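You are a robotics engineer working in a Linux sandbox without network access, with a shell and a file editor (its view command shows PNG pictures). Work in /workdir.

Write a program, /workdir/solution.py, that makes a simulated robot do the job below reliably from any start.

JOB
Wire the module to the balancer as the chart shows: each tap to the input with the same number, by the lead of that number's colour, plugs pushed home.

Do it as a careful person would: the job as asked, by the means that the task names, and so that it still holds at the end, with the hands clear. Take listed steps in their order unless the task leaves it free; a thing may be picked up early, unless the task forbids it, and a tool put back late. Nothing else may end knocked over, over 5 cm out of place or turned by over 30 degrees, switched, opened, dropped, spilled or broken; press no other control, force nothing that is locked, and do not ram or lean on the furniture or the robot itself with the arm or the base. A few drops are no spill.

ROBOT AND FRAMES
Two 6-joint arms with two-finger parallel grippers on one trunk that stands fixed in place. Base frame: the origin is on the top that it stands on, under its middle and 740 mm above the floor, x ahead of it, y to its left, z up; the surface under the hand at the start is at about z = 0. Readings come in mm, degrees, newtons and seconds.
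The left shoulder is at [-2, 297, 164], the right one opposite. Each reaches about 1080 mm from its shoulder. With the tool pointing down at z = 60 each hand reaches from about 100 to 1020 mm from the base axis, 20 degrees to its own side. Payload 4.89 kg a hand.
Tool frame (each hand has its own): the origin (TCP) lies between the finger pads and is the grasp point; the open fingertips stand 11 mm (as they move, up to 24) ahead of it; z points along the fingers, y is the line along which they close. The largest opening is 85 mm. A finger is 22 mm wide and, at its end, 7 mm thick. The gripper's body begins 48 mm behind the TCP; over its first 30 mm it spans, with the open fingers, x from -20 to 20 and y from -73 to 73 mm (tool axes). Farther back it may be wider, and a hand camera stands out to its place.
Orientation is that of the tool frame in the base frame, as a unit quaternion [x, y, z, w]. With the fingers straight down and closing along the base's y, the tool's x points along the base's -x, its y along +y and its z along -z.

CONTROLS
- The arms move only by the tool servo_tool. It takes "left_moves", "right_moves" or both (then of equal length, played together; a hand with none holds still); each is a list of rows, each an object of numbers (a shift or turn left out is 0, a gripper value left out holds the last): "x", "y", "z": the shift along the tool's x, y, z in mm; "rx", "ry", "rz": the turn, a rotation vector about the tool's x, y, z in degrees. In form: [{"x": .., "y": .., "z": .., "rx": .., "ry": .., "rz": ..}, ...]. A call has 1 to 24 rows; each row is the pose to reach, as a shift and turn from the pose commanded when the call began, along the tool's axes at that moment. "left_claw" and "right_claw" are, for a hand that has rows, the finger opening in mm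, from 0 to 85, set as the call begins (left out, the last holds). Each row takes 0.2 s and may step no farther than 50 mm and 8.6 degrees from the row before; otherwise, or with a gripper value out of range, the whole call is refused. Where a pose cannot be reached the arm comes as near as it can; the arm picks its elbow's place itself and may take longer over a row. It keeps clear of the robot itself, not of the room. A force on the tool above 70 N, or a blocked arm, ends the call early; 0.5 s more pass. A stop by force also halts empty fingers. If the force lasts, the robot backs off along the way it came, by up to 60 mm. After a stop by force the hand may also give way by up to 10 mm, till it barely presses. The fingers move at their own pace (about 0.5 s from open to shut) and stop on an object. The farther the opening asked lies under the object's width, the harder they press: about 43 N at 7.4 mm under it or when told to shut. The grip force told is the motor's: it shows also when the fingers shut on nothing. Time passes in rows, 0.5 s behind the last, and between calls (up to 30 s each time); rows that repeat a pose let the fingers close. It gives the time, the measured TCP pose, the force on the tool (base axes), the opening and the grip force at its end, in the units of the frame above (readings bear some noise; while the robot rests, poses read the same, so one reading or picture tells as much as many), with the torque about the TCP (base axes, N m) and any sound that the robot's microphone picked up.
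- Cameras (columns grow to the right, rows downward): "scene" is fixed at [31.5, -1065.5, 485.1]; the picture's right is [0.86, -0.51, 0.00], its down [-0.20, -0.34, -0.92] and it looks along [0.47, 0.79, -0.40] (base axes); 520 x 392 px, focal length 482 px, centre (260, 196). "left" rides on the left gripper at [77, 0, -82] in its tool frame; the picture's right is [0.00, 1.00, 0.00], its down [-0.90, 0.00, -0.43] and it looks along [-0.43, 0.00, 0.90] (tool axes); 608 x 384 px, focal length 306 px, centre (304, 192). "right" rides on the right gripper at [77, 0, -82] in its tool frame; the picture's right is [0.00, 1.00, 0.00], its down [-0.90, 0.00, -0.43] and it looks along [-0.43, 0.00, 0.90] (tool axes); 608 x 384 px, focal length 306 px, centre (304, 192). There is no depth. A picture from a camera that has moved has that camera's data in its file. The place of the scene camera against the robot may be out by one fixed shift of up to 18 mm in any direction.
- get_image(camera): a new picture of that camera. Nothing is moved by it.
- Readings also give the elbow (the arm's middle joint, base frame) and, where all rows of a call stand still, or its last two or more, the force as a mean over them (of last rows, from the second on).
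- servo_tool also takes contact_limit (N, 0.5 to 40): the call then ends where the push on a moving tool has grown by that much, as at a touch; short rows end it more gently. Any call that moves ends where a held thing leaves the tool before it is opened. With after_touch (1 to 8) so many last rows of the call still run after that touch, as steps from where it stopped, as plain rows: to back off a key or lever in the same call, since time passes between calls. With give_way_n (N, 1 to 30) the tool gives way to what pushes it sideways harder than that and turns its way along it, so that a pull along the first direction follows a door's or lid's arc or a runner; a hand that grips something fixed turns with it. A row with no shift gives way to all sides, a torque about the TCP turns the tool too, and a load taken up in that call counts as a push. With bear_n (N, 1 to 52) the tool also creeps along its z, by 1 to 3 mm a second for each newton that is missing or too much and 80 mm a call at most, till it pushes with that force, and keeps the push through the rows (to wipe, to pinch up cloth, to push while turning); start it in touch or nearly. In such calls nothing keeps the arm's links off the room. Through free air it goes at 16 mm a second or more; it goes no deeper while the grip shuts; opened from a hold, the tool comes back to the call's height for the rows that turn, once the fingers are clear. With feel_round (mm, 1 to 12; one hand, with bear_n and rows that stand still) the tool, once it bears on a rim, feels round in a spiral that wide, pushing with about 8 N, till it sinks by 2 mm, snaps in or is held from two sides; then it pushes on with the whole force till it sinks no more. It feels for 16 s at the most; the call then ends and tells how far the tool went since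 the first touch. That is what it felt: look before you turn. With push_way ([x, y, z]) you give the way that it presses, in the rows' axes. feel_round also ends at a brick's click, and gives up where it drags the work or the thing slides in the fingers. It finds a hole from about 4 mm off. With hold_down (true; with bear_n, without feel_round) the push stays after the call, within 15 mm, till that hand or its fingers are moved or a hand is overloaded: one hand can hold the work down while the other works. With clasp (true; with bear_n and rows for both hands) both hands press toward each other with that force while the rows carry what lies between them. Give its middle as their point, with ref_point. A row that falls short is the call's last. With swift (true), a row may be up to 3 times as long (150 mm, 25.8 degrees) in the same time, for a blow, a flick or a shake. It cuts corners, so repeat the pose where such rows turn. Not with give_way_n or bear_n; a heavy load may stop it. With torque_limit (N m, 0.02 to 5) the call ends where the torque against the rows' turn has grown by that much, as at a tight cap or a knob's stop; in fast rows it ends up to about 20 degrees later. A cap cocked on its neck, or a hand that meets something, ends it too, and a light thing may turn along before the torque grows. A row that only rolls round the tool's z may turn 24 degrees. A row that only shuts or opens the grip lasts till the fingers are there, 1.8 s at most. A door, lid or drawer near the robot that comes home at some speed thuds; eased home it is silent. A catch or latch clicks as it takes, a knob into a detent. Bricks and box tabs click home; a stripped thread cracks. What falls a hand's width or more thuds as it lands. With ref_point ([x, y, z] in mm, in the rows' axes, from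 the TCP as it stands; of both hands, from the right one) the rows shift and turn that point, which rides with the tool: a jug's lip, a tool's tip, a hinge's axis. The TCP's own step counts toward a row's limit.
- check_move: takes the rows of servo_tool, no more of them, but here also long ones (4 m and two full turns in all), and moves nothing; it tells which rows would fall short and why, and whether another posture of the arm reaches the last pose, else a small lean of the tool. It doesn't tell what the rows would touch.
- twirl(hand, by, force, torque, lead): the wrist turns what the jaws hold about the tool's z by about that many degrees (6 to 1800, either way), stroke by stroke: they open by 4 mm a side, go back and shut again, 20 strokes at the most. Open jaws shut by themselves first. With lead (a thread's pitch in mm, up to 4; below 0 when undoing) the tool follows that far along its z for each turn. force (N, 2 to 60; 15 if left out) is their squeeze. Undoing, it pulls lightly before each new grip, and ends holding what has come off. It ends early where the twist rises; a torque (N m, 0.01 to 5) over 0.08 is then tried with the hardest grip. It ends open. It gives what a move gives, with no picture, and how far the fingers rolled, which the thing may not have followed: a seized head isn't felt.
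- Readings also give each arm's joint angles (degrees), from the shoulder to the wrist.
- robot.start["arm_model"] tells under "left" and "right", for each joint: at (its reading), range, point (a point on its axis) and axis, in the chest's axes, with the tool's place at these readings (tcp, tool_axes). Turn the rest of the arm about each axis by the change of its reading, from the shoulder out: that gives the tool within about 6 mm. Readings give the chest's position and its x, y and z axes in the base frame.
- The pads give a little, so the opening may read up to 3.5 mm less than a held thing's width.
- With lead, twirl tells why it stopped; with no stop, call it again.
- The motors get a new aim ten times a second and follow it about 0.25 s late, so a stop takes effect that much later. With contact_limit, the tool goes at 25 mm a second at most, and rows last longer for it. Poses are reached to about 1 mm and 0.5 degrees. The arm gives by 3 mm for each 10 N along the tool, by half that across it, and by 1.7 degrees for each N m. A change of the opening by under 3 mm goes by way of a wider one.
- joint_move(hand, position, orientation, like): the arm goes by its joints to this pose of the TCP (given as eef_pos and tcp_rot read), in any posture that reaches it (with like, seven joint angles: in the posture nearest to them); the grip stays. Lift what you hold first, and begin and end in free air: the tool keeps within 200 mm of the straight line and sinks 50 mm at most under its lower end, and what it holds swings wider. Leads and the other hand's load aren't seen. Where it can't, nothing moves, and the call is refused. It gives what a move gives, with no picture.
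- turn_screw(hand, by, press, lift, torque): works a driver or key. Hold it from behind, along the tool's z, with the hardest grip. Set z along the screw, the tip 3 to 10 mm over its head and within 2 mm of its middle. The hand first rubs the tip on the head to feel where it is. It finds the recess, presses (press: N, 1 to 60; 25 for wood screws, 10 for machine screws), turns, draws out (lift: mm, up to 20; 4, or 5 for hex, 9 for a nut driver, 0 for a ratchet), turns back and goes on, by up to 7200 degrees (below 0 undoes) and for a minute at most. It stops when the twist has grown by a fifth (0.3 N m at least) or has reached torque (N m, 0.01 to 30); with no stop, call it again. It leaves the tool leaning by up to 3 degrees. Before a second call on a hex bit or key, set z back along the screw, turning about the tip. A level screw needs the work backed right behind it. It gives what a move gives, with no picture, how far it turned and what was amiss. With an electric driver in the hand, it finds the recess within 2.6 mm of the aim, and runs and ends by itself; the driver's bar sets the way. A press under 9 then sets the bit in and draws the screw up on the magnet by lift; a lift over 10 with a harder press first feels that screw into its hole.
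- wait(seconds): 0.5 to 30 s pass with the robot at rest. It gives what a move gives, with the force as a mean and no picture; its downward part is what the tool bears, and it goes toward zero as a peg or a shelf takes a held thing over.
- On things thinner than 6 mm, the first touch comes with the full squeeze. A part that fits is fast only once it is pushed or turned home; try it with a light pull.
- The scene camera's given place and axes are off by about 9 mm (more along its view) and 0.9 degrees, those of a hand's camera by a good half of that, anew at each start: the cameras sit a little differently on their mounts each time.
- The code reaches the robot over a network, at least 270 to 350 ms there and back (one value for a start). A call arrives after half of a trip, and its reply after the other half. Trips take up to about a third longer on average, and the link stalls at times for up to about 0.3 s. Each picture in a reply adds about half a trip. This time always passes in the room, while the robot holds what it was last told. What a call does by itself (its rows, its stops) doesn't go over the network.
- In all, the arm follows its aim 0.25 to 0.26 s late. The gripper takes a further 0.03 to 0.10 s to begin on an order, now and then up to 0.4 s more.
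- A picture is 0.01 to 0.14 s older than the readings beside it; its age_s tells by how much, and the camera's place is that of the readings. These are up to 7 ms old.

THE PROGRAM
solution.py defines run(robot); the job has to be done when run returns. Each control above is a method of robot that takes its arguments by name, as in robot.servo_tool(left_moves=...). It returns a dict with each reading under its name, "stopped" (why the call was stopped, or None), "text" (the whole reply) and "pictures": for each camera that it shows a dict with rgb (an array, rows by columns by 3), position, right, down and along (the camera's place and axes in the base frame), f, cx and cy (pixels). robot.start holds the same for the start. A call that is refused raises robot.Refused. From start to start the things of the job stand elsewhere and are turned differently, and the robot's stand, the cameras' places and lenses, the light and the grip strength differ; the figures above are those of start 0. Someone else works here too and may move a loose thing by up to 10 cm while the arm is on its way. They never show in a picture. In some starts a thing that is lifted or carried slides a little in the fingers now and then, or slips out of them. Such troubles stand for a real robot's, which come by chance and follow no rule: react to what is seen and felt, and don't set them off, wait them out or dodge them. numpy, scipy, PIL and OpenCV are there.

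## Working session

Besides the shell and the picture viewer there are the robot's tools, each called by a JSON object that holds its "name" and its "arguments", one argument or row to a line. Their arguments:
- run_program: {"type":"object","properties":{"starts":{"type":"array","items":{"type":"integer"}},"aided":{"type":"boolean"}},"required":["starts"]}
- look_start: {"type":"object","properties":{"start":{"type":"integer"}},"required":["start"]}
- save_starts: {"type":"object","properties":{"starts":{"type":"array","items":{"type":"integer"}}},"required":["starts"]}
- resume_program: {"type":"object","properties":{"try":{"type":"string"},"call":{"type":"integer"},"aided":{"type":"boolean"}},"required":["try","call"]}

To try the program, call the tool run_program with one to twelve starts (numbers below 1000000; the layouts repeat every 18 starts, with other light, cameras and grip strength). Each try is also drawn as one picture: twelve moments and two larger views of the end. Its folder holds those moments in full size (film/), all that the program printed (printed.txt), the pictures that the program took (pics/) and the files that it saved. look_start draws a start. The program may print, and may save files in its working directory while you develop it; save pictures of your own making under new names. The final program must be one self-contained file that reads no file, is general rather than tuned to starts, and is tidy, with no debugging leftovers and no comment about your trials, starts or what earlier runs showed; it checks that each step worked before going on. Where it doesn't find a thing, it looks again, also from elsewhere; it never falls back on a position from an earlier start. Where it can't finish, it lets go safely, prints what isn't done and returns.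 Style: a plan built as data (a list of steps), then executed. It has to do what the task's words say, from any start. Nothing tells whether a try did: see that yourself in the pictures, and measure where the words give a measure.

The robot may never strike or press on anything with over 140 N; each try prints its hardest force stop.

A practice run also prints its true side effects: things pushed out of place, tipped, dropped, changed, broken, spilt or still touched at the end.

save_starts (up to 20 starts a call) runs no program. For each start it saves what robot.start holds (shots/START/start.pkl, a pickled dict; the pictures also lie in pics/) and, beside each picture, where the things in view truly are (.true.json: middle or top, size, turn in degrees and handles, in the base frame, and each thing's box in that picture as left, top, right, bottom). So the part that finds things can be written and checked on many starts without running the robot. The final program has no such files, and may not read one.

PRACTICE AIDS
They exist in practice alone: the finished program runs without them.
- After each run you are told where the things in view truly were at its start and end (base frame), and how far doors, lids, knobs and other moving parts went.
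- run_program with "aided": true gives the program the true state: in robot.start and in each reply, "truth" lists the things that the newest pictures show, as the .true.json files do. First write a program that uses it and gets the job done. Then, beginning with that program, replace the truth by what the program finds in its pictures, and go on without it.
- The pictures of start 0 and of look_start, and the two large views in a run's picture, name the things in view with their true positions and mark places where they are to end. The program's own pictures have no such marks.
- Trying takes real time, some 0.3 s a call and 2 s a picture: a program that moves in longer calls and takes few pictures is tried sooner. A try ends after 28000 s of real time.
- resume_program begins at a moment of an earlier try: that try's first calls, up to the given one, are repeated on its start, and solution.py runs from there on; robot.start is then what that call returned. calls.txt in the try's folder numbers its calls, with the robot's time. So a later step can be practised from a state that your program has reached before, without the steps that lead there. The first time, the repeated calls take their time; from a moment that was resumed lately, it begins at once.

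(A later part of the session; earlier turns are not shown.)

```bash
cd /workdir && ls && wc -l src/*.py
```

```text
ba0.py
ba1.py
build.py
calib0.pkl
dv.py
e1.py
e2.py
e3.py
e4.py
exp_base.py
fits.pkl
hooks.py
hv.py
kin0.py
lg.py
lib.py
mont.py
pics
rect.py
runs
shots
solution.py
src
src_v1
start0
t1.py
t10.py
t11.py
t12.py
t13.py
t2.py
t3.py
t4.py
t4b.py
t5.py
t6.py
t7.py
t8.py
t9.py
v
vs.py
   245 src/p1_body.py
   241 src/p2_rig.py
   174 src/p3_view.py
   107 src/p4_paint.py
   298 src/p5_bench.py
   176 src/p6_plug.py
   143 src/p7_grasp.py
   302 src/p8_hands.py
   237 src/p9_job.py
  1923 total
```

```bash
cd /workdir && cat src/p0*.py src/p1*.py
```

```text
"""Wire the module to the balancer: eight leads, sixteen right-angle banana plugs.

A plug that stands is taken from above.  A plug that lies is taken by its pin and passed
in the air to the other hand, which then holds it pin-down.  A plug that cannot be taken
either way is first moved to a free place.  Lengths are in mm, poses are 4 x 4 matrices.
"""
import contextlib
import functools
import itertools
from collections import namedtuple

import cv2
import numpy as np
from scipy import ndimage
from scipy.optimize import least_squares, linear_sum_assignment
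from scipy.spatial.transform import Rotation

HANDS = ("left", "right")
OTHER = {"left": "right", "right": "left"}
SIDE = {"left": 1.0, "right": -1.0}
UP = np.array([0.0, 0.0, 1.0])
DOWN = np.diag([-1.0, 1.0, -1.0])


class Trouble(Exception):
    """A step did not work out; the caller looks again and tries another way."""


class NoWay(Trouble):
    """A hand has no clear way to where it is wanted."""


# ---------------------------------------------------------------- poses

def pose(position=(0, 0, 0), axes=np.eye(3)):
    T = np.eye(4)
    T[:3, :3], T[:3, 3] = axes, position
    return T


def turn(axis, degrees):
    return Rotation.from_rotvec(unit(axis) * degrees, degrees=True).as_matrix()


def unit(v):
    v = np.asarray(v, float)
    return v / (np.linalg.norm(v, axis=-1, keepdims=True) + 1e-12)


def frame(z, x):
    """Axes with the given z, and x as near to the given one as it can be."""
    z = unit(z)
    x = unit(x - z * np.dot(x, z))
    return np.column_stack([x, np.cross(z, x), z])


def inverse(T):
    return pose(-T[:3, :3].T @ T[:3, 3], T[:3, :3].T)


def carry(T, points):
    return np.asarray(points) @ T[:3, :3].T + T[:3, 3]


def shifted(T, by):
    return pose(T[:3, 3] + by, T[:3, :3])


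def backed(T, by):
    return shifted(T, -by * T[:3, 2])


def jiggled(poses, spread, random):
    """Each pose shifted and turned at random along its own axes; the spread is in mm and degrees."""
    steps = random.normal(size=(len(poses), 6)) * spread * random.uniform(0.2, 1.3, (len(poses), 1))
    change = np.tile(np.eye(4), (len(poses), 1, 1))
    change[:, :3, :3], change[:, :3, 3] = Rotation.from_rotvec(steps[:, 3:], degrees=True).as_matrix(), steps[:, :3]
    return poses @ change


def angle_between(A, B):
    return np.degrees(np.arccos(np.clip((np.sum(A[:3, :3] * B[:3, :3]) - 1) / 2, -1, 1)))


def distance(a, b):
    return float(np.linalg.norm(np.subtract(a, b)))


def dots(a, b):
    return np.sum(a * b, axis=-1)


class Box:
    """A solid box: the pose of its middle, its size, and the paints that parts of it could be taken for."""

    def __init__(self, T, size, paints=()):
        self.T, self.half, self.paints = T, np.asarray(size, float) / 2, paints

    def gap(self, points):
        """Signed distance of the points from the box."""
        return box_gap(np.abs((points - self.T[:3, 3]) @ self.T[:3, :3]) - self.half)

    def corners(self):
        return carry(self.T, np.array(list(itertools.product((-1, 1), repeat=3))) * self.half)

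    def hit(self, eye, rays, swell=0.0):
        """How many ray lengths from the eye each ray meets the box (infinite if never), and on which face."""
        start, rays = (eye - self.T[:3, 3]) @ self.T[:3, :3], rays @ self.T[:3, :3] + 1e-9
        middle, spread = -start / rays, (self.half + swell) / np.abs(rays)
        enter, leave = (middle - spread).max(axis=-1), (middle + spread).min(axis=-1)
        return np.where((enter < leave) & (enter > 0), enter, np.inf), (middle - spread).argmax(axis=-1)


def box_gap(beyond):
    """Signed distance from a box, given how far a point is beyond its faces along each axis."""
    return np.linalg.norm(np.maximum(beyond, 0), axis=-1) + np.minimum(beyond.max(axis=-1), 0)


# ---------------------------------------------------------------- the robot's body

SHOULDER = np.array([60.0, -420.0, 164.0])
UPPER_ARM, FOREARM, WRIST_ASIDE, WRIST_OUT, TOOL_LENGTH = 425.0, 392.0, 134.0, 100.0, 242.0
JOINT_LOW = np.array([-165, -90, 12, -60, 14, -172])
JOINT_HIGH = np.array([165, 105, 158, 265, 166, 172])
LINK_RADII = np.array([80, 68, 64, 50, 48, 48, 48, 50, 62, 62, 44, 42, 42, 42, 44, 44, 44, 44, 44, 42, 42])
FOOT_BALLS = 2


def solve_arm(hand, poses):
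    """Joint angles, how far they are within the arm's limits, and the middles of balls that cover its links."""
    poses = np.asarray(poses).reshape(-1, 4, 4)
    mirror = np.array([1.0, -SIDE[hand], 1.0])
    x, z, p = (poses[:, :3, k] * mirror for k in (0, 2, 3))
    wrist = p - TOOL_LENGTH * z - SHOULDER
    radius = np.hypot(wrist[:, 0], wrist[:, 1])
    q1 = np.arctan2(wrist[:, 1], wrist[:, 0]) - np.arcsin(np.minimum(WRIST_ASIDE / radius, 1))
    out = np.column_stack([np.cos(q1), np.sin(q1), 0 * q1])
    aside = np.cross(UP, out)
    n = unit(np.cross(z, aside))
    end = wrist - WRIST_OUT * n - WRIST_ASIDE * aside
    far, high = dots(end, out), end[:, 2]
    bend = (far ** 2 + high ** 2 - UPPER_ARM ** 2 - FOREARM ** 2) / (2 * UPPER_ARM * FOREARM)
    q3 = np.arccos(np.clip(bend, -1, 1))
    q2 = np.arctan2(far, high) - np.arctan2(FOREARM * np.sin(q3), UPPER_ARM + FOREARM * np.cos(q3))
    q4 = q2 + q3 + np.arctan2(n[:, 2], dots(n, out))
    q5 = np.arccos(np.clip(dots(z, aside), -1, 1))
    q6 = np.arctan2(dots(np.cross(-n, x), z), dots(-n, x))
    q = np.degrees(np.column_stack([q1, q2, q3, q4, q5, q6]))
    slack = np.minimum(radius - WRIST_ASIDE - 25, 10 * np.minimum(q - JOINT_LOW, JOINT_HIGH - q).min(axis=1))
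    elbow = UPPER_ARM * (np.sin(q2)[:, None] * out + np.cos(q2)[:, None] * UP)
    balls = [0 * out - 110 * UP, 0 * out]
    balls += [138 * aside + t * elbow for t in np.linspace(0, 1, 7)]
    balls += [elbow + t * (end - elbow) for t in np.linspace(0, 1, 6)]
    balls += [end - 20 * aside, end + 70 * aside, wrist - 115 * n, wrist - 15 * z, wrist + 40 * z, wrist + 85 * z]
    return q, slack, (np.stack(balls, axis=1) + SHOULDER) * mirror


def fingertip(opening):
    """How far the fingertips stand ahead of the TCP."""
    return 23.8 - 57.0 + np.sqrt(57.0 ** 2 - max(opening / 2 - 5, 0) ** 2)


def hand_balls(opening):
    """Balls that cover the hand, as rows of x, y, z, radius in the tool frame; the fingers come first."""
    h, tip = opening / 2, fingertip(opening)
    balls = []
    for s in (-1, 1):
        balls += [(x, s * (h + 3.2), tip - z, 3.2) for x in (-8, 0, 8) for z in (3.2, 12, 24)]
        balls += [(x, s * (h + 9), tip - z, 4.2) for x in (-4, 4) for z in (10, 22, 34)]
    for s in (-1, 1):
        balls += [(x, s * (h + y), tip - z, 10) for x in (-5, 5) for y, z in ((8, 46), (23, 51))]
        balls += [(0, s * (h / 2 + 38), -50, 15), (0, s * (h / 4 + 52), -72, 15), (0, s * (h / 2 + 10), -52, 20)]
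    balls += [(0, -22, -82, 24), (0, 22, -82, 24), (0, 0, -128, 42), (-42, 0, -94, 20), (-42, 0, -114, 20),
              (81, 0, -101, 23), (53, 0, -116, 10)]
    return np.array(balls, float)


FINGER_BALLS = 30
COARSE_BALLS = np.r_[0:FINGER_BALLS:4, FINGER_BALLS:len(hand_balls(0))]


def finger_blocks(opening):
    """Middles and sizes of the blocks that make up the finger on the tool's +y side."""
    h, tip = opening / 2, fingertip(opening)
    spans = np.array([[[-11, h, tip - 38], [11, h + 6.5, tip]], [[-8, h, tip - 42], [8, h + 13, tip - 6]],
                      [[-15, h, tip - 62], [15, h + 33, tip - 42]], [[-20, -20, -150], [20, 70, tip - 62]]])
    return zip(spans.mean(axis=1), spans[:, 1] - spans[:, 0])


def hand_gap(points, opening):
    """Distance of points (tool frame) from the fingers and their linkage."""
    folded = np.concatenate([np.abs(points[..., :2]), points[..., 2:]], axis=-1)
    return np.min([box_gap(np.abs(folded - middle) - size / 2) for middle, size in finger_blocks(opening)], axis=0)


Posture = namedtuple("Posture", "joints slack links hand radii")


def posture(hand, poses, opening):
    poses = np.asarray(poses).reshape(-1, 4, 4)
    joints, slack, links = solve_arm(hand, poses)
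    balls = hand_balls(opening)
    placed = balls[:, :3] @ poses[:, :3, :3].transpose(0, 2, 1) + poses[:, None, :3, 3]
    return Posture(joints, slack, links, placed, balls[:, 3])


def ball_gap(a, radii_a, b, radii_b):
    """For each pose, the least distance between two sets of balls."""
    squares = dots(a, a)[:, :, None] + dots(b, b)[:, None, :] - 2 * a @ b.transpose(0, 2, 1)
    return (np.sqrt(np.maximum(squares, 0)) - radii_a[:, None] - radii_b).min(axis=(1, 2))


MAST = np.array([[10, 0, 35, 70], [-50, 0, 90, 60]] + [[-80 - 22 * k, 0, 160 + 70 * k, 45] for k in range(10)], float)


def self_gap(a):
    """How far the hand and wrist are from their own arm and from the mast, beyond what they must keep."""
    ends = np.concatenate([a.hand[:, 3::6], a.hand[:, -7:], a.links[:, -6:]], axis=1)
    radii = np.concatenate([a.radii[3::6], a.radii[-7:], LINK_RADII[-6:]])
    own = ball_gap(ends, radii, a.links[:, :7], LINK_RADII[:7]) - 22
    forearm = ball_gap(a.hand[:, -7:], a.radii[-7:], a.links[:, 9:14], LINK_RADII[9:14]) - 12
    body = np.concatenate([ends, a.links[:, FOOT_BALLS:-6]], axis=1)
    mast = ball_gap(body, np.concatenate([radii, LINK_RADII[FOOT_BALLS:-6]]), MAST[None, :, :3], MAST[:, 3]) - 15
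    return np.minimum(np.minimum(own, forearm), mast)


def arms_gap(a, b):
    """How far two arms are from each other, beyond what they must keep; fingers may meet."""
    n = FINGER_BALLS
    return np.min([ball_gap(a.links, LINK_RADII, b.links, LINK_RADII) - 30,
                   ball_gap(a.links, LINK_RADII, b.hand[:, COARSE_BALLS], b.radii[COARSE_BALLS]) - 25,
                   ball_gap(a.hand[:, COARSE_BALLS], a.radii[COARSE_BALLS], b.links, LINK_RADII) - 25,
                   ball_gap(a.hand[:, n:], a.radii[n:], b.hand, b.radii) - 6,
                   ball_gap(a.hand[:, :n], a.radii[:n], b.hand[:, n:], b.radii[n:]) - 6], axis=0)


def room_gap(a, solids, margin):
    """How far an arm is from the bench and the solids, beyond the margin (links keep more)."""
    middles = np.concatenate([a.hand, a.links[:, FOOT_BALLS + 1:]], axis=1)
    radii = np.concatenate([a.radii, LINK_RADII[FOOT_BALLS + 1:] + 15])
    radii = radii + np.reshape(margin, (-1, 1)) * (np.arange(len(radii)) < len(a.radii))
    gap = (middles[..., 2] - radii).min(axis=1)
    for solid in solids:
        gap = np.minimum(gap, (solid.gap(middles) - radii).min(axis=1))
    return gapcat: 'src/p0*.py': No such file or directory
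```

```bash
cd /workdir && cat src/p2*.py
```

```text
# ---------------------------------------------------------------- moving

STEP_MM, STEP_DEGREES = 46.0, 8.3
SWIFT_MM, SWIFT_DEGREES = 75.0, 17.0
LEASH, CARRY_LIMIT = 335.0, 9.0
PARKING = {hand: [pose([x, SIDE[hand] * y, z], DOWN) for x, y, z in
                  ((400, 370, 380), (400, 520, 380), (430, 220, 400), (330, 660, 380), (130, 760, 380), (560, 640, 420),
                   (340, 400, 520))]
           for hand in HANDS}
Load = namedtuple("Load", "clearance anchor leash")


def between(hand, A, B, step=STEP_MM, degrees=STEP_DEGREES, round_base=False):
    """Poses from A (left out) to B: the place on a line or round the arm's base, the last joint turning evenly."""
    rolls = solve_arm(hand, [A, B])[0][:, 5]
    base = SHOULDER * [1, -SIDE[hand], 0]
    ends = np.array([A[:3, 3], B[:3, 3]]) - base
    polar = np.column_stack([np.hypot(ends[:, 0], ends[:, 1]), np.arctan2(ends[:, 1], ends[:, 0]), ends[:, 2]])
    count = int(max(distance(*ends) / step, angle_between(A, B) / degrees)) + 1
    while True:
        t = np.linspace(0, 1, count + 1)[:, None]
        if round_base:
            r, a, z = (polar[0] + t * (polar[1] - polar[0])).T
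            places = np.column_stack([r * np.cos(a), r * np.sin(a), z]) + base
        else:
            places = A[:3, 3] + t * (B[:3, 3] - A[:3, 3])
        z = unit(A[:3, 2] + t * (B[:3, 2] - A[:3, 2]))
        swing = np.cross(A[:3, 2], z)
        swing = unit(swing) * np.arccos(np.clip(z @ A[:3, 2], -1, 1))[:, None]
        path = np.tile(np.eye(4), (count + 1, 1, 1))
        path[:, :3, :3], path[:, :3, 3] = Rotation.from_rotvec(swing).as_matrix() @ A[:3, :3], places
        missing = rolls[1] - np.degrees(np.unwrap(np.radians(solve_arm(hand, path)[0][:, 5])))[-1]
        roll = Rotation.from_rotvec(UP * t * missing * -SIDE[hand], degrees=True).as_matrix()
        path[:, :3, :3] = path[:, :3, :3] @ roll
        worst = max(max(distance(a[:3, 3], b[:3, 3]) / step, angle_between(a, b) / degrees)
                    for a, b in zip(path, path[1:]))
        if worst <= 1 or count > 200:
            return list(path[1:])
        count = max(count + 1, int(count * worst))


class Rig:
    """The two arms: their readings, and moves that keep clear of the room and of each other."""

    def __init__(self, robot):
        self.robot = robot
        self.solids, self.loose, self.aside, self.loads, self.mat = [], [], {}, {}, {}
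        self.at, self.opening, self.force = {}, {}, {}
        self.heard, self.stopped, self.random = [], None, np.random.default_rng(0)
        self.mount = {hand: (np.eye(4), np.zeros(3)) for hand in HANDS}
        self.read(robot.start)
        self.aim = dict(self.at)

    def read(self, reply):
        for hand in HANDS:
            axes = Rotation.from_quat(reply[hand + "_tcp_rot"]).as_matrix()
            self.at[hand] = pose(reply[hand + "_eef_pos"] + self.mount[hand][1], axes)
            self.opening[hand] = reply[hand + "_grip_width"]
            self.force[hand] = np.array(reply[hand + "_wrist_force"])

    def adopt(self, mounts):
        """Take over each camera's place on its hand and each arm's shift against the bench."""
        for hand in HANDS:
            change = mounts[hand][1] - self.mount[hand][1]
            self.at[hand], self.aim[hand] = shifted(self.at[hand], change), shifted(self.aim[hand], change)
        self.mount = mounts

    def times_heard(self, sound):
        return sum(line.count(sound) for line in self.heard)

    def picture(self, hand):
        return View(hand, self.robot.get_image(camera=hand)["pictures"][hand], self)

    def play(self, paths, claws=None, **options):
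        """Run the hands along their lists of poses.  True if they came to the ends."""
        count = max(len(path) for path in paths.values())
        paths = {hand: list(path) + [path[-1]] * (count - len(path)) for hand, path in paths.items()}
        arguments = {hand + "_claw": float(opening) for hand, opening in (claws or {}).items()}
        first = 0
        while first < count:
            last = first + 1
            while last < min(count, first + 24) and all(
                    angle_between(self.aim[hand], path[last]) < 165 for hand, path in paths.items()):
                last += 1
            for hand, path in paths.items():
                arguments[hand + "_moves"] = [self.row(inverse(self.aim[hand]) @ T) for T in path[first:last]]
            try:
                reply = self.robot.servo_tool(**arguments, **options)
            except self.robot.Refused as refusal:
                raise Trouble(f"a move was refused: {refusal}")
            self.read(reply)
            self.heard += [line for line in reply["text"].splitlines() if line.startswith("heard")]
            self.stopped = reply["stopped"]
            arrived = self.stopped is None
            for hand, path in paths.items():
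                at, goal = self.at[hand], path[last - 1]
                off = max(distance(at[:3, 3], goal[:3, 3]) - 0.5 * np.linalg.norm(self.force[hand]), 3 * angle_between(at, goal))
                arrived &= off < 14
                if self.stopped and angle_between(self.aim[hand], goal) < 1 and angle_between(at, goal) < 2:
                    self.aim[hand] = pose(at[:3, 3], goal[:3, :3])
                else:
                    short = off > 4 or f"{hand} hand out of reach" in reply["text"]
                    self.aim[hand] = at if self.stopped or short or "bear_n" in options else goal
            if not arrived:
                return False
            arguments, first = {}, last
        return True

    @staticmethod
    def row(T):
        values = np.concatenate([T[:3, 3], Rotation.from_matrix(T[:3, :3]).as_rotvec(degrees=True)])
        return dict(zip(("x", "y", "z", "rx", "ry", "rz"), map(float, values)))

    def line(self, hand, goal, step=STEP_MM, **options):
        return self.play({hand: between(hand, self.aim[hand], goal, step)}, **options)

    def settle(self, hand, goal, tolerance, limit):
        """Go to the goal and nudge the hand till its readings agree.  False if it touched something."""
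        if not self.line(hand, goal, contact_limit=limit):
            return False
        for _ in range(5):
            error = carry(goal, [0, 0, 35]) - carry(self.at[hand], [0, 0, 35])
            if np.linalg.norm(error - 0.6 * goal[:3, 2] * (error @ goal[:3, 2])) < tolerance:
                break
            if not self.line(hand, shifted(self.aim[hand], 0.65 * error), contact_limit=limit):
                return False
        return True

    def claw(self, hand, opening):
        self.play({hand: [self.aim[hand]]}, {hand: opening})
        return self.opening[hand]

    def furnish(self, solids, loose):
        """Take note of what the arms must not touch, and of the spaces where loose leads and plugs may be."""
        self.solids, self.loose = solids, loose
        for hand in HANDS:
            parked = [posture(hand, T, 85) for T in PARKING[hand][::2]]
            self.aside[hand] = [arm for arm in parked if room_gap(arm, solids, 8)[0] > 0]

    def gap(self, hand, poses, opening, margin=8.0, other=None):
        """For each pose, the room to spare; the other arm stands as given, or else makes way as best it can."""
        own = posture(hand, poses, opening)
        apart = np.max([arms_gap(own, arm) for arm in ([other] if other else self.aside[OTHER[hand]])], axis=0)
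        return np.min([room_gap(own, self.solids, margin), self_gap(own), apart, own.slack], axis=0)

    def headroom(self, hand, poses, opening):
        """For each pose, how far the hand is above the space where loose leads and plugs may be."""
        own = posture(hand, poses, opening)
        return np.min([(space.gap(own.hand) - own.radii).min(axis=1) for space in self.loose], axis=0)

    def standing(self, hand):
        return posture(hand, self.aim[hand], self.opening[hand])

    def passable(self, hand, path, opening, other):
        """Whether the arm has room all along the path; near its start, no less than it has there."""
        count = np.arange(len(path))
        margins = np.clip(2.0 * np.minimum(count, count[::-1]) - 2, -2, 8)
        gaps = self.gap(hand, path, opening, margins, other)
        if abs(opening - self.opening[hand]) > 3:
            gaps[:6] = np.minimum(gaps[:6], self.gap(hand, path[:6], self.opening[hand], margins[:6], other))
        return np.all(gaps >= np.where(count < 10, min(gaps[0] - 1.5, 0), 0))

    def route(self, hand, goal, opening, other, detours=False):
        """A clear path to the goal that keeps above the loose leads, and within reach of a held lead's other end."""
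        start, load = self.aim[hand], self.loads.get(hand, Load(0.0, None, 0.0))
        steps = (STEP_MM, STEP_DEGREES) if hand in self.loads else (SWIFT_MM, SWIFT_DEGREES)
        ends = []
        for T in (start, goal):
            raised = [shifted(T, UP * by) for by in range(0, 260, 10)]
            ends.append(raised[np.argmax(self.headroom(hand, raised, opening) > load.clearance + 2)])
        top = max(T[2, 3] for T in ends)
        ways = [ends] + [[shifted(T, UP * (top + rise - T[2, 3])) for T in ends] for rise in (0, 30, 70, 130, 220)]
        if detours:
            ways += [[ends[0], pose(a[:3, 3], b[:3, :3]), ends[1]] for a, b in (ends, ends[::-1])]
        if detours and hand not in self.loads:
            ways += [[backed(ends[0], by), T, backed(ends[1], by)] for by in (70, 0) for T in PARKING[hand][:3]]
        for way, round_base in itertools.product(ways, (False, True)):
            over = [T for a, b in zip(way, way[1:]) for T in between(hand, a, b, 20, 10, round_base)]
            whole = np.array([start] + between(hand, start, way[0], 20, 10) + over + between(hand, way[-1], goal, 20, 10))
            if load.anchor is not None:
                spans = np.linalg.norm(whole[:, :3, 3] - load.anchor, axis=1)
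                if spans.max() > max(load.leash, spans[0] + 15):
                    continue
            if self.headroom(hand, over, opening).min() > load.clearance - 6 and self.passable(hand, whole, opening, other):
                stops = [start] + way + [goal]
                legs = [(a, b) for a, b in zip(stops, stops[1:]) if np.abs(a - b).max() > 1e-6] or [(start, goal)]
                return [T for a, b in legs for T in between(hand, a, b, *steps, round_base)]
        return None

    def follow(self, hand, path, claw=None):
        """Go along a route: swiftly with an empty hand, and feeling for a caught lead with a full one."""
        if hand in self.loads:
            return self.play({hand: path}, contact_limit=CARRY_LIMIT)
        return self.play({hand: path + path[-1:]}, None if claw is None else {hand: claw}, swift=True)

    def travel(self, hand, goal, claw=None):
        """Take the hand to the goal; the other hand, if it is empty, makes way."""
        other, opening = OTHER[hand], self.opening[hand] if claw is None else claw
        fixed = self.standing(other) if other in self.loads else None
        for attempt in range(4 * (self.gap(hand, goal, opening, -2, fixed)[0] > 0)):
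            if attempt == 2:
                self.loosen(hand)
            if attempt in (1, 3) and fixed is None:
                self.park(other, between(hand, self.aim[hand], goal, 80, 30) + [shifted(goal, UP * 80)])
            path = self.route(hand, goal, opening, self.standing(other), attempt > 0)
            if path is not None:
                if self.follow(hand, path, claw):
                    return
                if self.stopped:
                    raise Trouble(f"the {hand} hand was stopped on its way")
        raise NoWay(f"the {hand} hand finds no clear way")

    def park(self, hand, wanted):
        """Take an empty hand well away from the poses that are wanted for the other one."""
        other = posture(OTHER[hand], wanted, 85)
        for attempt in range(2):
            places = [self.aim[hand]] + [T for T in PARKING[hand] if self.gap(hand, T, 85)[0] > 0]
            merit = np.array([min(arms_gap(posture(hand, T, 85), other).min(), 120)
                              - 0.04 * distance(T[:3, 3], self.aim[hand][:3, 3]) for T in places])
            if merit.argmax() == 0:
                return
            if attempt:
                self.loosen(hand)
            for k in itertools.takewhile(lambda k: k > 0, np.argsort(-merit)):
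                path = self.route(hand, places[k], self.opening[hand], self.standing(OTHER[hand]), True)
                if path is not None and self.follow(hand, path):
                    return

    def loosen(self, hand):
        """Ease the hand out of a tight spot, toward where it has more room."""
        start, opening, other = self.aim[hand], self.opening[hand], self.standing(OTHER[hand])
        goals = jiggled(np.array([start] * 60), [35, 35, 35, 10, 10, 20], self.random)
        merit = np.minimum(self.gap(hand, goals, opening, 8, other), 35)
        merit += np.minimum(self.headroom(hand, goals, opening), 0)
        if self.gap(hand, start, opening, 8, other)[0] < 25:
            for goal in goals[np.argsort(-merit)[:15]]:
                if self.passable(hand, np.array([start] + between(hand, start, goal, 10, 4)), opening, other):
                    self.line(hand, goal, contact_limit=CARRY_LIMIT)
                    return
```

```bash
cd /workdir && cat src/p3*.py src/p4*.py
```

```text
# ---------------------------------------------------------------- pictures

MAT_PAINT = np.array([0.80, 1.0, 1.155])
CAMERA_IN_TOOL = pose([77, 0, -82], frame([-0.43, 0, 0.90], np.array([0.0, 1.0, 0.0])))


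class View:
    """A picture of a hand camera, with the camera's pose as told and as corrected."""

    def __init__(self, hand, picture, rig):
        self.hand, self.rgb, self.f = hand, np.asarray(picture["rgb"]), picture["f"]
        self.middle = np.array([picture["cx"], picture["cy"]]) - 0.5
        axes = np.column_stack([picture["right"], picture["down"], picture["along"]])
        self.told = pose(picture["position"], Rotation.from_matrix(axes).as_matrix())
        self.tools = {h: (rig.at[h], rig.opening[h]) for h in HANDS}
        self.mat = rig.mat.get(hand, np.median(self.rgb[:240:4, ::4], axis=(0, 1)))
        self.correct(*rig.mount[hand])

    def correct(self, mount, shift):
        self.T = self.told @ mount
        self.move(shift)

    def move(self, by):
        self.T = shifted(self.T, by)
        self.eye = self.T[:3, 3]

    def depth(self, points):
        return (points - self.eye) @ self.T[:3, 2]

    def project(self, points):
        local = (points - self.eye) @ self.T[:3, :3]
        return local[..., :2] / np.maximum(local[..., 2:], 1.0) * self.f + self.middle

    def rays(self, pixels):
        flat = (np.asarray(pixels) - self.middle) / self.f
        return unit(np.concatenate([flat, np.ones_like(flat[..., :1])], axis=-1) @ self.T[:3, :3].T)

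    def on_level(self, pixels, z):
        rays = self.rays(pixels)
        return self.eye + rays * (z - self.eye[2]) / np.minimum(rays[..., 2:], -1e-3)

    @staticmethod
    def sample(image, pixels):
        columns, rows = (np.clip(pixels[..., k] + 0.5, 0, image.shape[1 - k] - 1).astype(np.intp) for k in (0, 1))
        return image[rows, columns]

    def sees(self, points, slack=2.0):
        """Which points are in the picture and not behind anything known."""
        pixels, depth = self.project(points), self.depth(points)
        return self.inside(pixels) & (depth > 20) & (depth < self.sample(self.known_depth, pixels) + slack)

    def inside(self, pixels, border=0):
        size = np.array(self.rgb.shape[1::-1])
        return np.all((pixels >= border) & (pixels <= size - 1 - border), axis=-1)


def looking(eye, lean=0.0, yaw=0.0):
    """The tool pose that puts the camera at the eye; at lean 0 the camera looks straight down."""
    axes = turn(UP, yaw) @ turn([0, 1, 0], 25.5 - lean) @ DOWN
    return pose(eye - axes @ CAMERA_IN_TOOL[:3, 3], axes)


# ---------------------------------------------------------------- sockets

PITCH, RING = 31.0, 14.0
SOCKET_TOP = {"module": 100.0, "balancer": 55.0}


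def socket_places(row, top):
    """The eight sockets of a row (x, y, yaw); number 1 is at the left end."""
    along = np.array([-np.sin(row[2]), np.cos(row[2]), 0])
    return np.array([row[0], row[1], top]) + np.outer(3.5 - np.arange(8), along) * PITCH


def find_rings(view):
    """Middles and diameters, in pixels, of the gold rings in a picture."""
    image = (view.rgb * (MAT_PAINT / view.mat)).astype(np.float32)
    gold = cv2.GaussianBlur(image[..., 0] - 0.7 * image[..., 2], (0, 0), 0.6)
    mask = (cv2.morphologyEx(gold, cv2.MORPH_TOPHAT, np.ones((55, 55), np.uint8)) > 0.3).astype(np.uint8)
    rings = []
    for contour in cv2.findContours(mask, cv2.RETR_EXTERNAL, cv2.CHAIN_APPROX_NONE)[0]:
        left, top, width, height = cv2.boundingRect(contour)
        if not 14 <= len(contour) <= 190 or not view.inside(np.array([[left, top], [left + width, top + height]]), 5).all():
            continue
        _, (short, long), _ = cv2.fitEllipse(contour)
        if not short > 0.5 * long or abs(cv2.contourArea(contour) / (np.pi * short * long / 4) - 1) > 0.08:
            continue
        window = np.s_[top - 4:top + height + 4, left - 4:left + width + 4]
        fill = cv2.drawContours(np.zeros_like(mask[window]), [contour - [left - 4, top - 4]], -1, 1, -1)
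        near, far = (cv2.dilate(fill, np.ones((k, k), np.uint8)) for k in (5, 7))
        ground, level = np.median(gold[window][far > near]), np.median(gold[window][(fill & mask[window]) > 0])
        weight = np.clip(((gold[window] - ground) / max(level - ground, 0.1) - 0.2) / 0.6, 0, 1) * near
        weight[cv2.erode(fill, np.ones((3, 3), np.uint8)) > 0] = 1
        m = cv2.moments(weight.astype(np.float32))
        middle = np.array([m["m10"], m["m01"]]) / m["m00"]
        red = image[window][..., 0]
        if view.sample(red, middle) < 0.9 * np.percentile(red[fill > 0], 75):
            rings.append((*(middle + [left - 4, top - 4]), np.sqrt(4 * m["m00"] / np.pi)))
    return np.array(rings).reshape(-1, 3)


def rings_on_level(view, top):
    """Where the rings of a picture lie if they are at this height; only those whose size fits."""
    rings = find_rings(view)
    places = view.on_level(rings[:, :2], top)
    slant = np.abs(view.rays(rings[:, :2])[:, 2]) * np.linalg.norm(places - view.eye, axis=1) / view.depth(places)
    size = rings[:, 2] * view.depth(places) / view.f / np.sqrt(slant)
    keep = np.abs(size / RING - 1) < 0.25
    return rings[keep, :2], places[keep]


def find_row(views, name, tolerance=6.0):
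    """The row of eight sockets of the module or the balancer as (x, y, yaw), or None unless both ends are seen."""
    top = SOCKET_TOP[name]
    spots = []
    for view in views:
        pixels, places = rings_on_level(view, top)
        beside = view.project(places + [0, PITCH / 2, 0])
        keep = view.inside(beside)
        colour = (view.sample(view.rgb, beside[keep]) + 1.0) / view.mat
        teal = colour[:, 0] / colour[:, 1] < 1.12
        spots += list(places[keep][teal == (name == "balancer"), :2])
    spots, best = np.array(spots), (5.0, None)
    for a, b in itertools.permutations(spots, 2):
        length = distance(a, b)
        if abs(length / (7 * PITCH) - 1) < 0.05 and a[1] - b[1] > 0.6 * length:
            row = np.append((a + b) / 2, np.arctan2(b[0] - a[0], a[1] - b[1]))
            between_ends = a + np.outer(np.arange(8) / 7, b - a)
            misses = np.linalg.norm(between_ends[:, None] - spots, axis=2).min(axis=1)
            score = np.maximum(1 - (misses / tolerance) ** 2, 0).sum()
            if score > best[0]:
                best = (score, row)
    return best[1]


def small_pose(values):
    return pose(values[:3], Rotation.from_rotvec(values[3:6], degrees=True).as_matrix())


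def calibrate(views, rows):
    """Fit the camera mounts, the arms' shifts and both rows to the rings seen.  Gives them and the misfit in pixels."""
    values = np.concatenate([np.zeros(15)] + [rows[name] for name in SOCKET_TOP])
    doubt = np.array([6, 6, 8, 0.7, 0.7, 0.7] * 2 + [2, 2, 2]) * 4
    rings = [find_rings(view)[:, :2] for view in views]

    def unpack(values):
        mounts = {hand: (small_pose(values[6 * k:]), values[12:15] * SIDE[hand]) for k, hand in enumerate(HANDS)}
        return mounts, dict(zip(SOCKET_TOP, values[15:].reshape(2, 3)))

    def expected(values):
        mounts, rows = unpack(values)
        places = np.vstack([socket_places(row, SOCKET_TOP[name]) for name, row in rows.items()])
        for view in views:
            view.correct(*mounts[view.hand])
        return [view.project(places) for view in views], [view.f / view.depth(places) for view in views]

    for reach in (14.0, 6.0, 2.0):
        pairs = []
        for seen, pixels, scale in zip(rings, *expected(values)):
            apart = np.linalg.norm(seen[:, None] - pixels, axis=2) / scale
            near = apart.min(axis=1) < reach
            pairs.append((seen[near], apart.argmin(axis=1)[near]))

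        def misfit(values):
            errors = [(pixels[index] - seen).ravel() for (seen, index), pixels in zip(pairs, expected(values)[0])]
            return np.concatenate(errors + [values[:15] / doubt])

        fit = least_squares(misfit, values, loss="soft_l1", f_scale=0.4, x_scale="jac", ftol=1e-4)
        values = fit.x
    expected(values)
    counts = [sum(len(seen) for view, (seen, _) in zip(views, pairs) if view.hand == hand) for hand in HANDS]
    return (*unpack(values), np.sqrt(np.mean(fit.fun[:-15] ** 2)) if min(counts) >= 24 else np.inf)


# ---------------------------------------------------------------- colours

PAINTS = {"black": (0.32, 0.32, 0.34), "brown": (0.80, 0.50, 0.34), "red": (1.36, 0.28, 0.28),
          "orange": (1.80, 0.90, 0.36), "yellow": (1.82, 1.54, 0.38), "green": (0.36, 1.00, 0.55),
          "blue": (0.36, 0.62, 1.27), "white": (1.62, 1.62, 1.62), "gold": (1.36, 1.10, 0.48)}
PAINT_INDEX = {name: k for k, name in enumerate(PAINTS)}
COLOURS = tuple(PAINTS)[:8]
BACKDROP = len(PAINTS)


def paint_table(mat):
    """For a camera that shows the mat in this colour: how likely each paint is to show as each RGB value."""
    random, count = np.random.default_rng(0), 60000
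    tables = []
    for paint in PAINTS.values():
        shade, gloss = random.triangular(0.3, 0.85, 1.7, (count, 1)), random.exponential(0.13, (count, 1))
        cover = np.minimum(random.uniform(0.5, 2.5, (count, 1)), 1)
        blend = cover * (np.multiply(paint, shade) + gloss) + (1 - cover) * MAT_PAINT * random.normal(0.95, 0.15, (count, 1))
        rgb = blend * mat / MAT_PAINT * random.normal(1, 0.025, (count, 3))
        cells = np.ravel_multi_index(np.clip(rgb, 0, 255).astype(int).T >> 2, (64,) * 3)
        counts = np.bincount(cells, minlength=64 ** 3).reshape((64,) * 3).astype(np.float32)
        tables.append(ndimage.gaussian_filter(counts, 1.0).ravel() / (count * 64))
    return np.minimum(np.stack(tables, axis=1), 6e-5)


def paint_likelihoods(table, rgb):
    cells = (rgb >> 2).astype(np.int32)
    return table[(cells[..., 0] * 64 + cells[..., 1]) * 64 + cells[..., 2]]


def surface_likelihood(rgb, usual, seen, reach, evenness):
    """How likely a plain surface is to show as each pixel, whether lit like its surroundings or in shadow."""
    along = rgb @ unit(usual).astype(np.float32)
    spread = 2.2 + 0.009 * along
    off = np.maximum(dots(rgb, rgb) - along ** 2, 0) / spread ** 2
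    length = np.linalg.norm(usual) + 1
    plain = (seen & (off < 12) & (along > 0.5 * length)).astype(np.float32)
    local = (cv2.blur(along * plain, (reach, reach)) + 0.02 * length) / (cv2.blur(plain, (reach, reach)) + 0.02)
    light = along / local
    share = np.exp(-0.5 * ((light - 1) / evenness) ** 2) / (2.5 * evenness) + np.clip(4 * light - 1.5, 0, 1) * (light < 1)
    return (1 + off / 8) ** -5 / (2 * np.pi * spread ** 2) * share / local


def robot_solids(view):
    """Boxes for the parts of the robot that the camera may see."""
    solids = []
    for hand, (T, opening) in view.tools.items():
        blocks = list(finger_blocks(opening))[:3 if hand == view.hand else 4]
        blocks += [(middle * [1, -1, 1], size) for middle, size in blocks]
        solids += [Box(T @ pose(middle), size, ("black",)) for middle, size in blocks]
        links = zip(solve_arm(hand, T)[2][0], LINK_RADII)
        solids += [Box(pose(middle), [1.7 * radius] * 3, COLOURS) for middle, radius in links
                   if distance(middle, view.eye) > 2.5 * radius]
        if hand != view.hand:
            solids.append(Box(T @ pose([25, 0, -105]), [160, 60, 50], ("black", "white")))
    return solids


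def render(view, solids):
    """At half size: each pixel's depth, and the face seen there as 3 * solid + axis, or -1 for the mat."""
    rows, columns = np.array(view.rgb.shape[:2]) // 2
    pixels = np.dstack(np.meshgrid(np.arange(columns), np.arange(rows))) * 2 + 0.5
    rays = view.rays(pixels)
    rays /= (rays @ view.T[:3, 2])[..., None]
    depth, faces = np.full((rows, columns), np.inf, np.float32), np.full((rows, columns), -1, np.int16)
    for k, solid in enumerate(solids):
        corners = solid.corners()
        if view.depth(corners).max() > 1:
            low, high = (np.clip(f(view.project(corners), axis=0) / 2 + pad, 0, [columns, rows]).astype(int)
                         for f, pad in ((np.min, -4), (np.max, 5)))
            window = np.s_[low[1]:high[1], low[0]:high[0]]
            reach, axis = solid.hit(view.eye, rays[window], 0.7)
            nearer = reach < depth[window]
            depth[window][nearer], faces[window][nearer] = reach[nearer], 3 * k + axis[nearer]
    return depth, faces


def interpret(view, solids, table):
    """Give the view its depth of known things and, for each pixel, the shares of the paints and of the backdrop."""
    solids = list(solids) + robot_solids(view)
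    depth, faces = (cv2.resize(image, view.rgb.shape[1::-1], interpolation=cv2.INTER_NEAREST)
                    for image in render(view, solids))
    rgb = cv2.GaussianBlur(view.rgb, (0, 0), 0.6)
    paints = paint_likelihoods(table, rgb)
    rgb = rgb.astype(np.float32)
    on_mat = faces < 0
    mat = np.median(rgb[on_mat][::7], axis=0) if on_mat.mean() > 0.3 else view.mat
    backdrop = surface_likelihood(rgb, mat, on_mat, 61, 0.14)
    for face, window in enumerate(ndimage.find_objects(faces + 1)):
        if window is not None:
            seen = faces[window] == face
            reach = int(np.clip(36 * view.f / np.median(depth[window][seen]), 9, 99)) | 1
            plain = surface_likelihood(rgb[window], np.median(rgb[window][seen], axis=0), seen, reach, 0.055)
            alike = paints[window][..., [PAINT_INDEX[name] for name in solids[face // 3].paints]].sum(axis=2)
            backdrop[window][seen] = (0.3 * backdrop[window] + 0.8 * alike + plain)[seen]
    shares = np.dstack([paints, backdrop])
    view.shares = (255 * shares / (shares.sum(axis=2, keepdims=True) + 2e-8)).astype(np.uint8)
    view.known_depth = depth


def evidence(view, paint):
    """For each pixel, from 1 if it shows this paint to -1 if it shows the backdrop; near 0 where it cannot be told."""
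    own, backdrop = (view.shares[..., k] / np.float32(255) for k in (PAINT_INDEX[paint], BACKDROP))
    value = own - backdrop - 0.3 * (1 - own - backdrop)
    return np.where(np.isfinite(view.known_depth) & (own > 0.03), np.maximum(value, np.float32(-0.1)), value)
```

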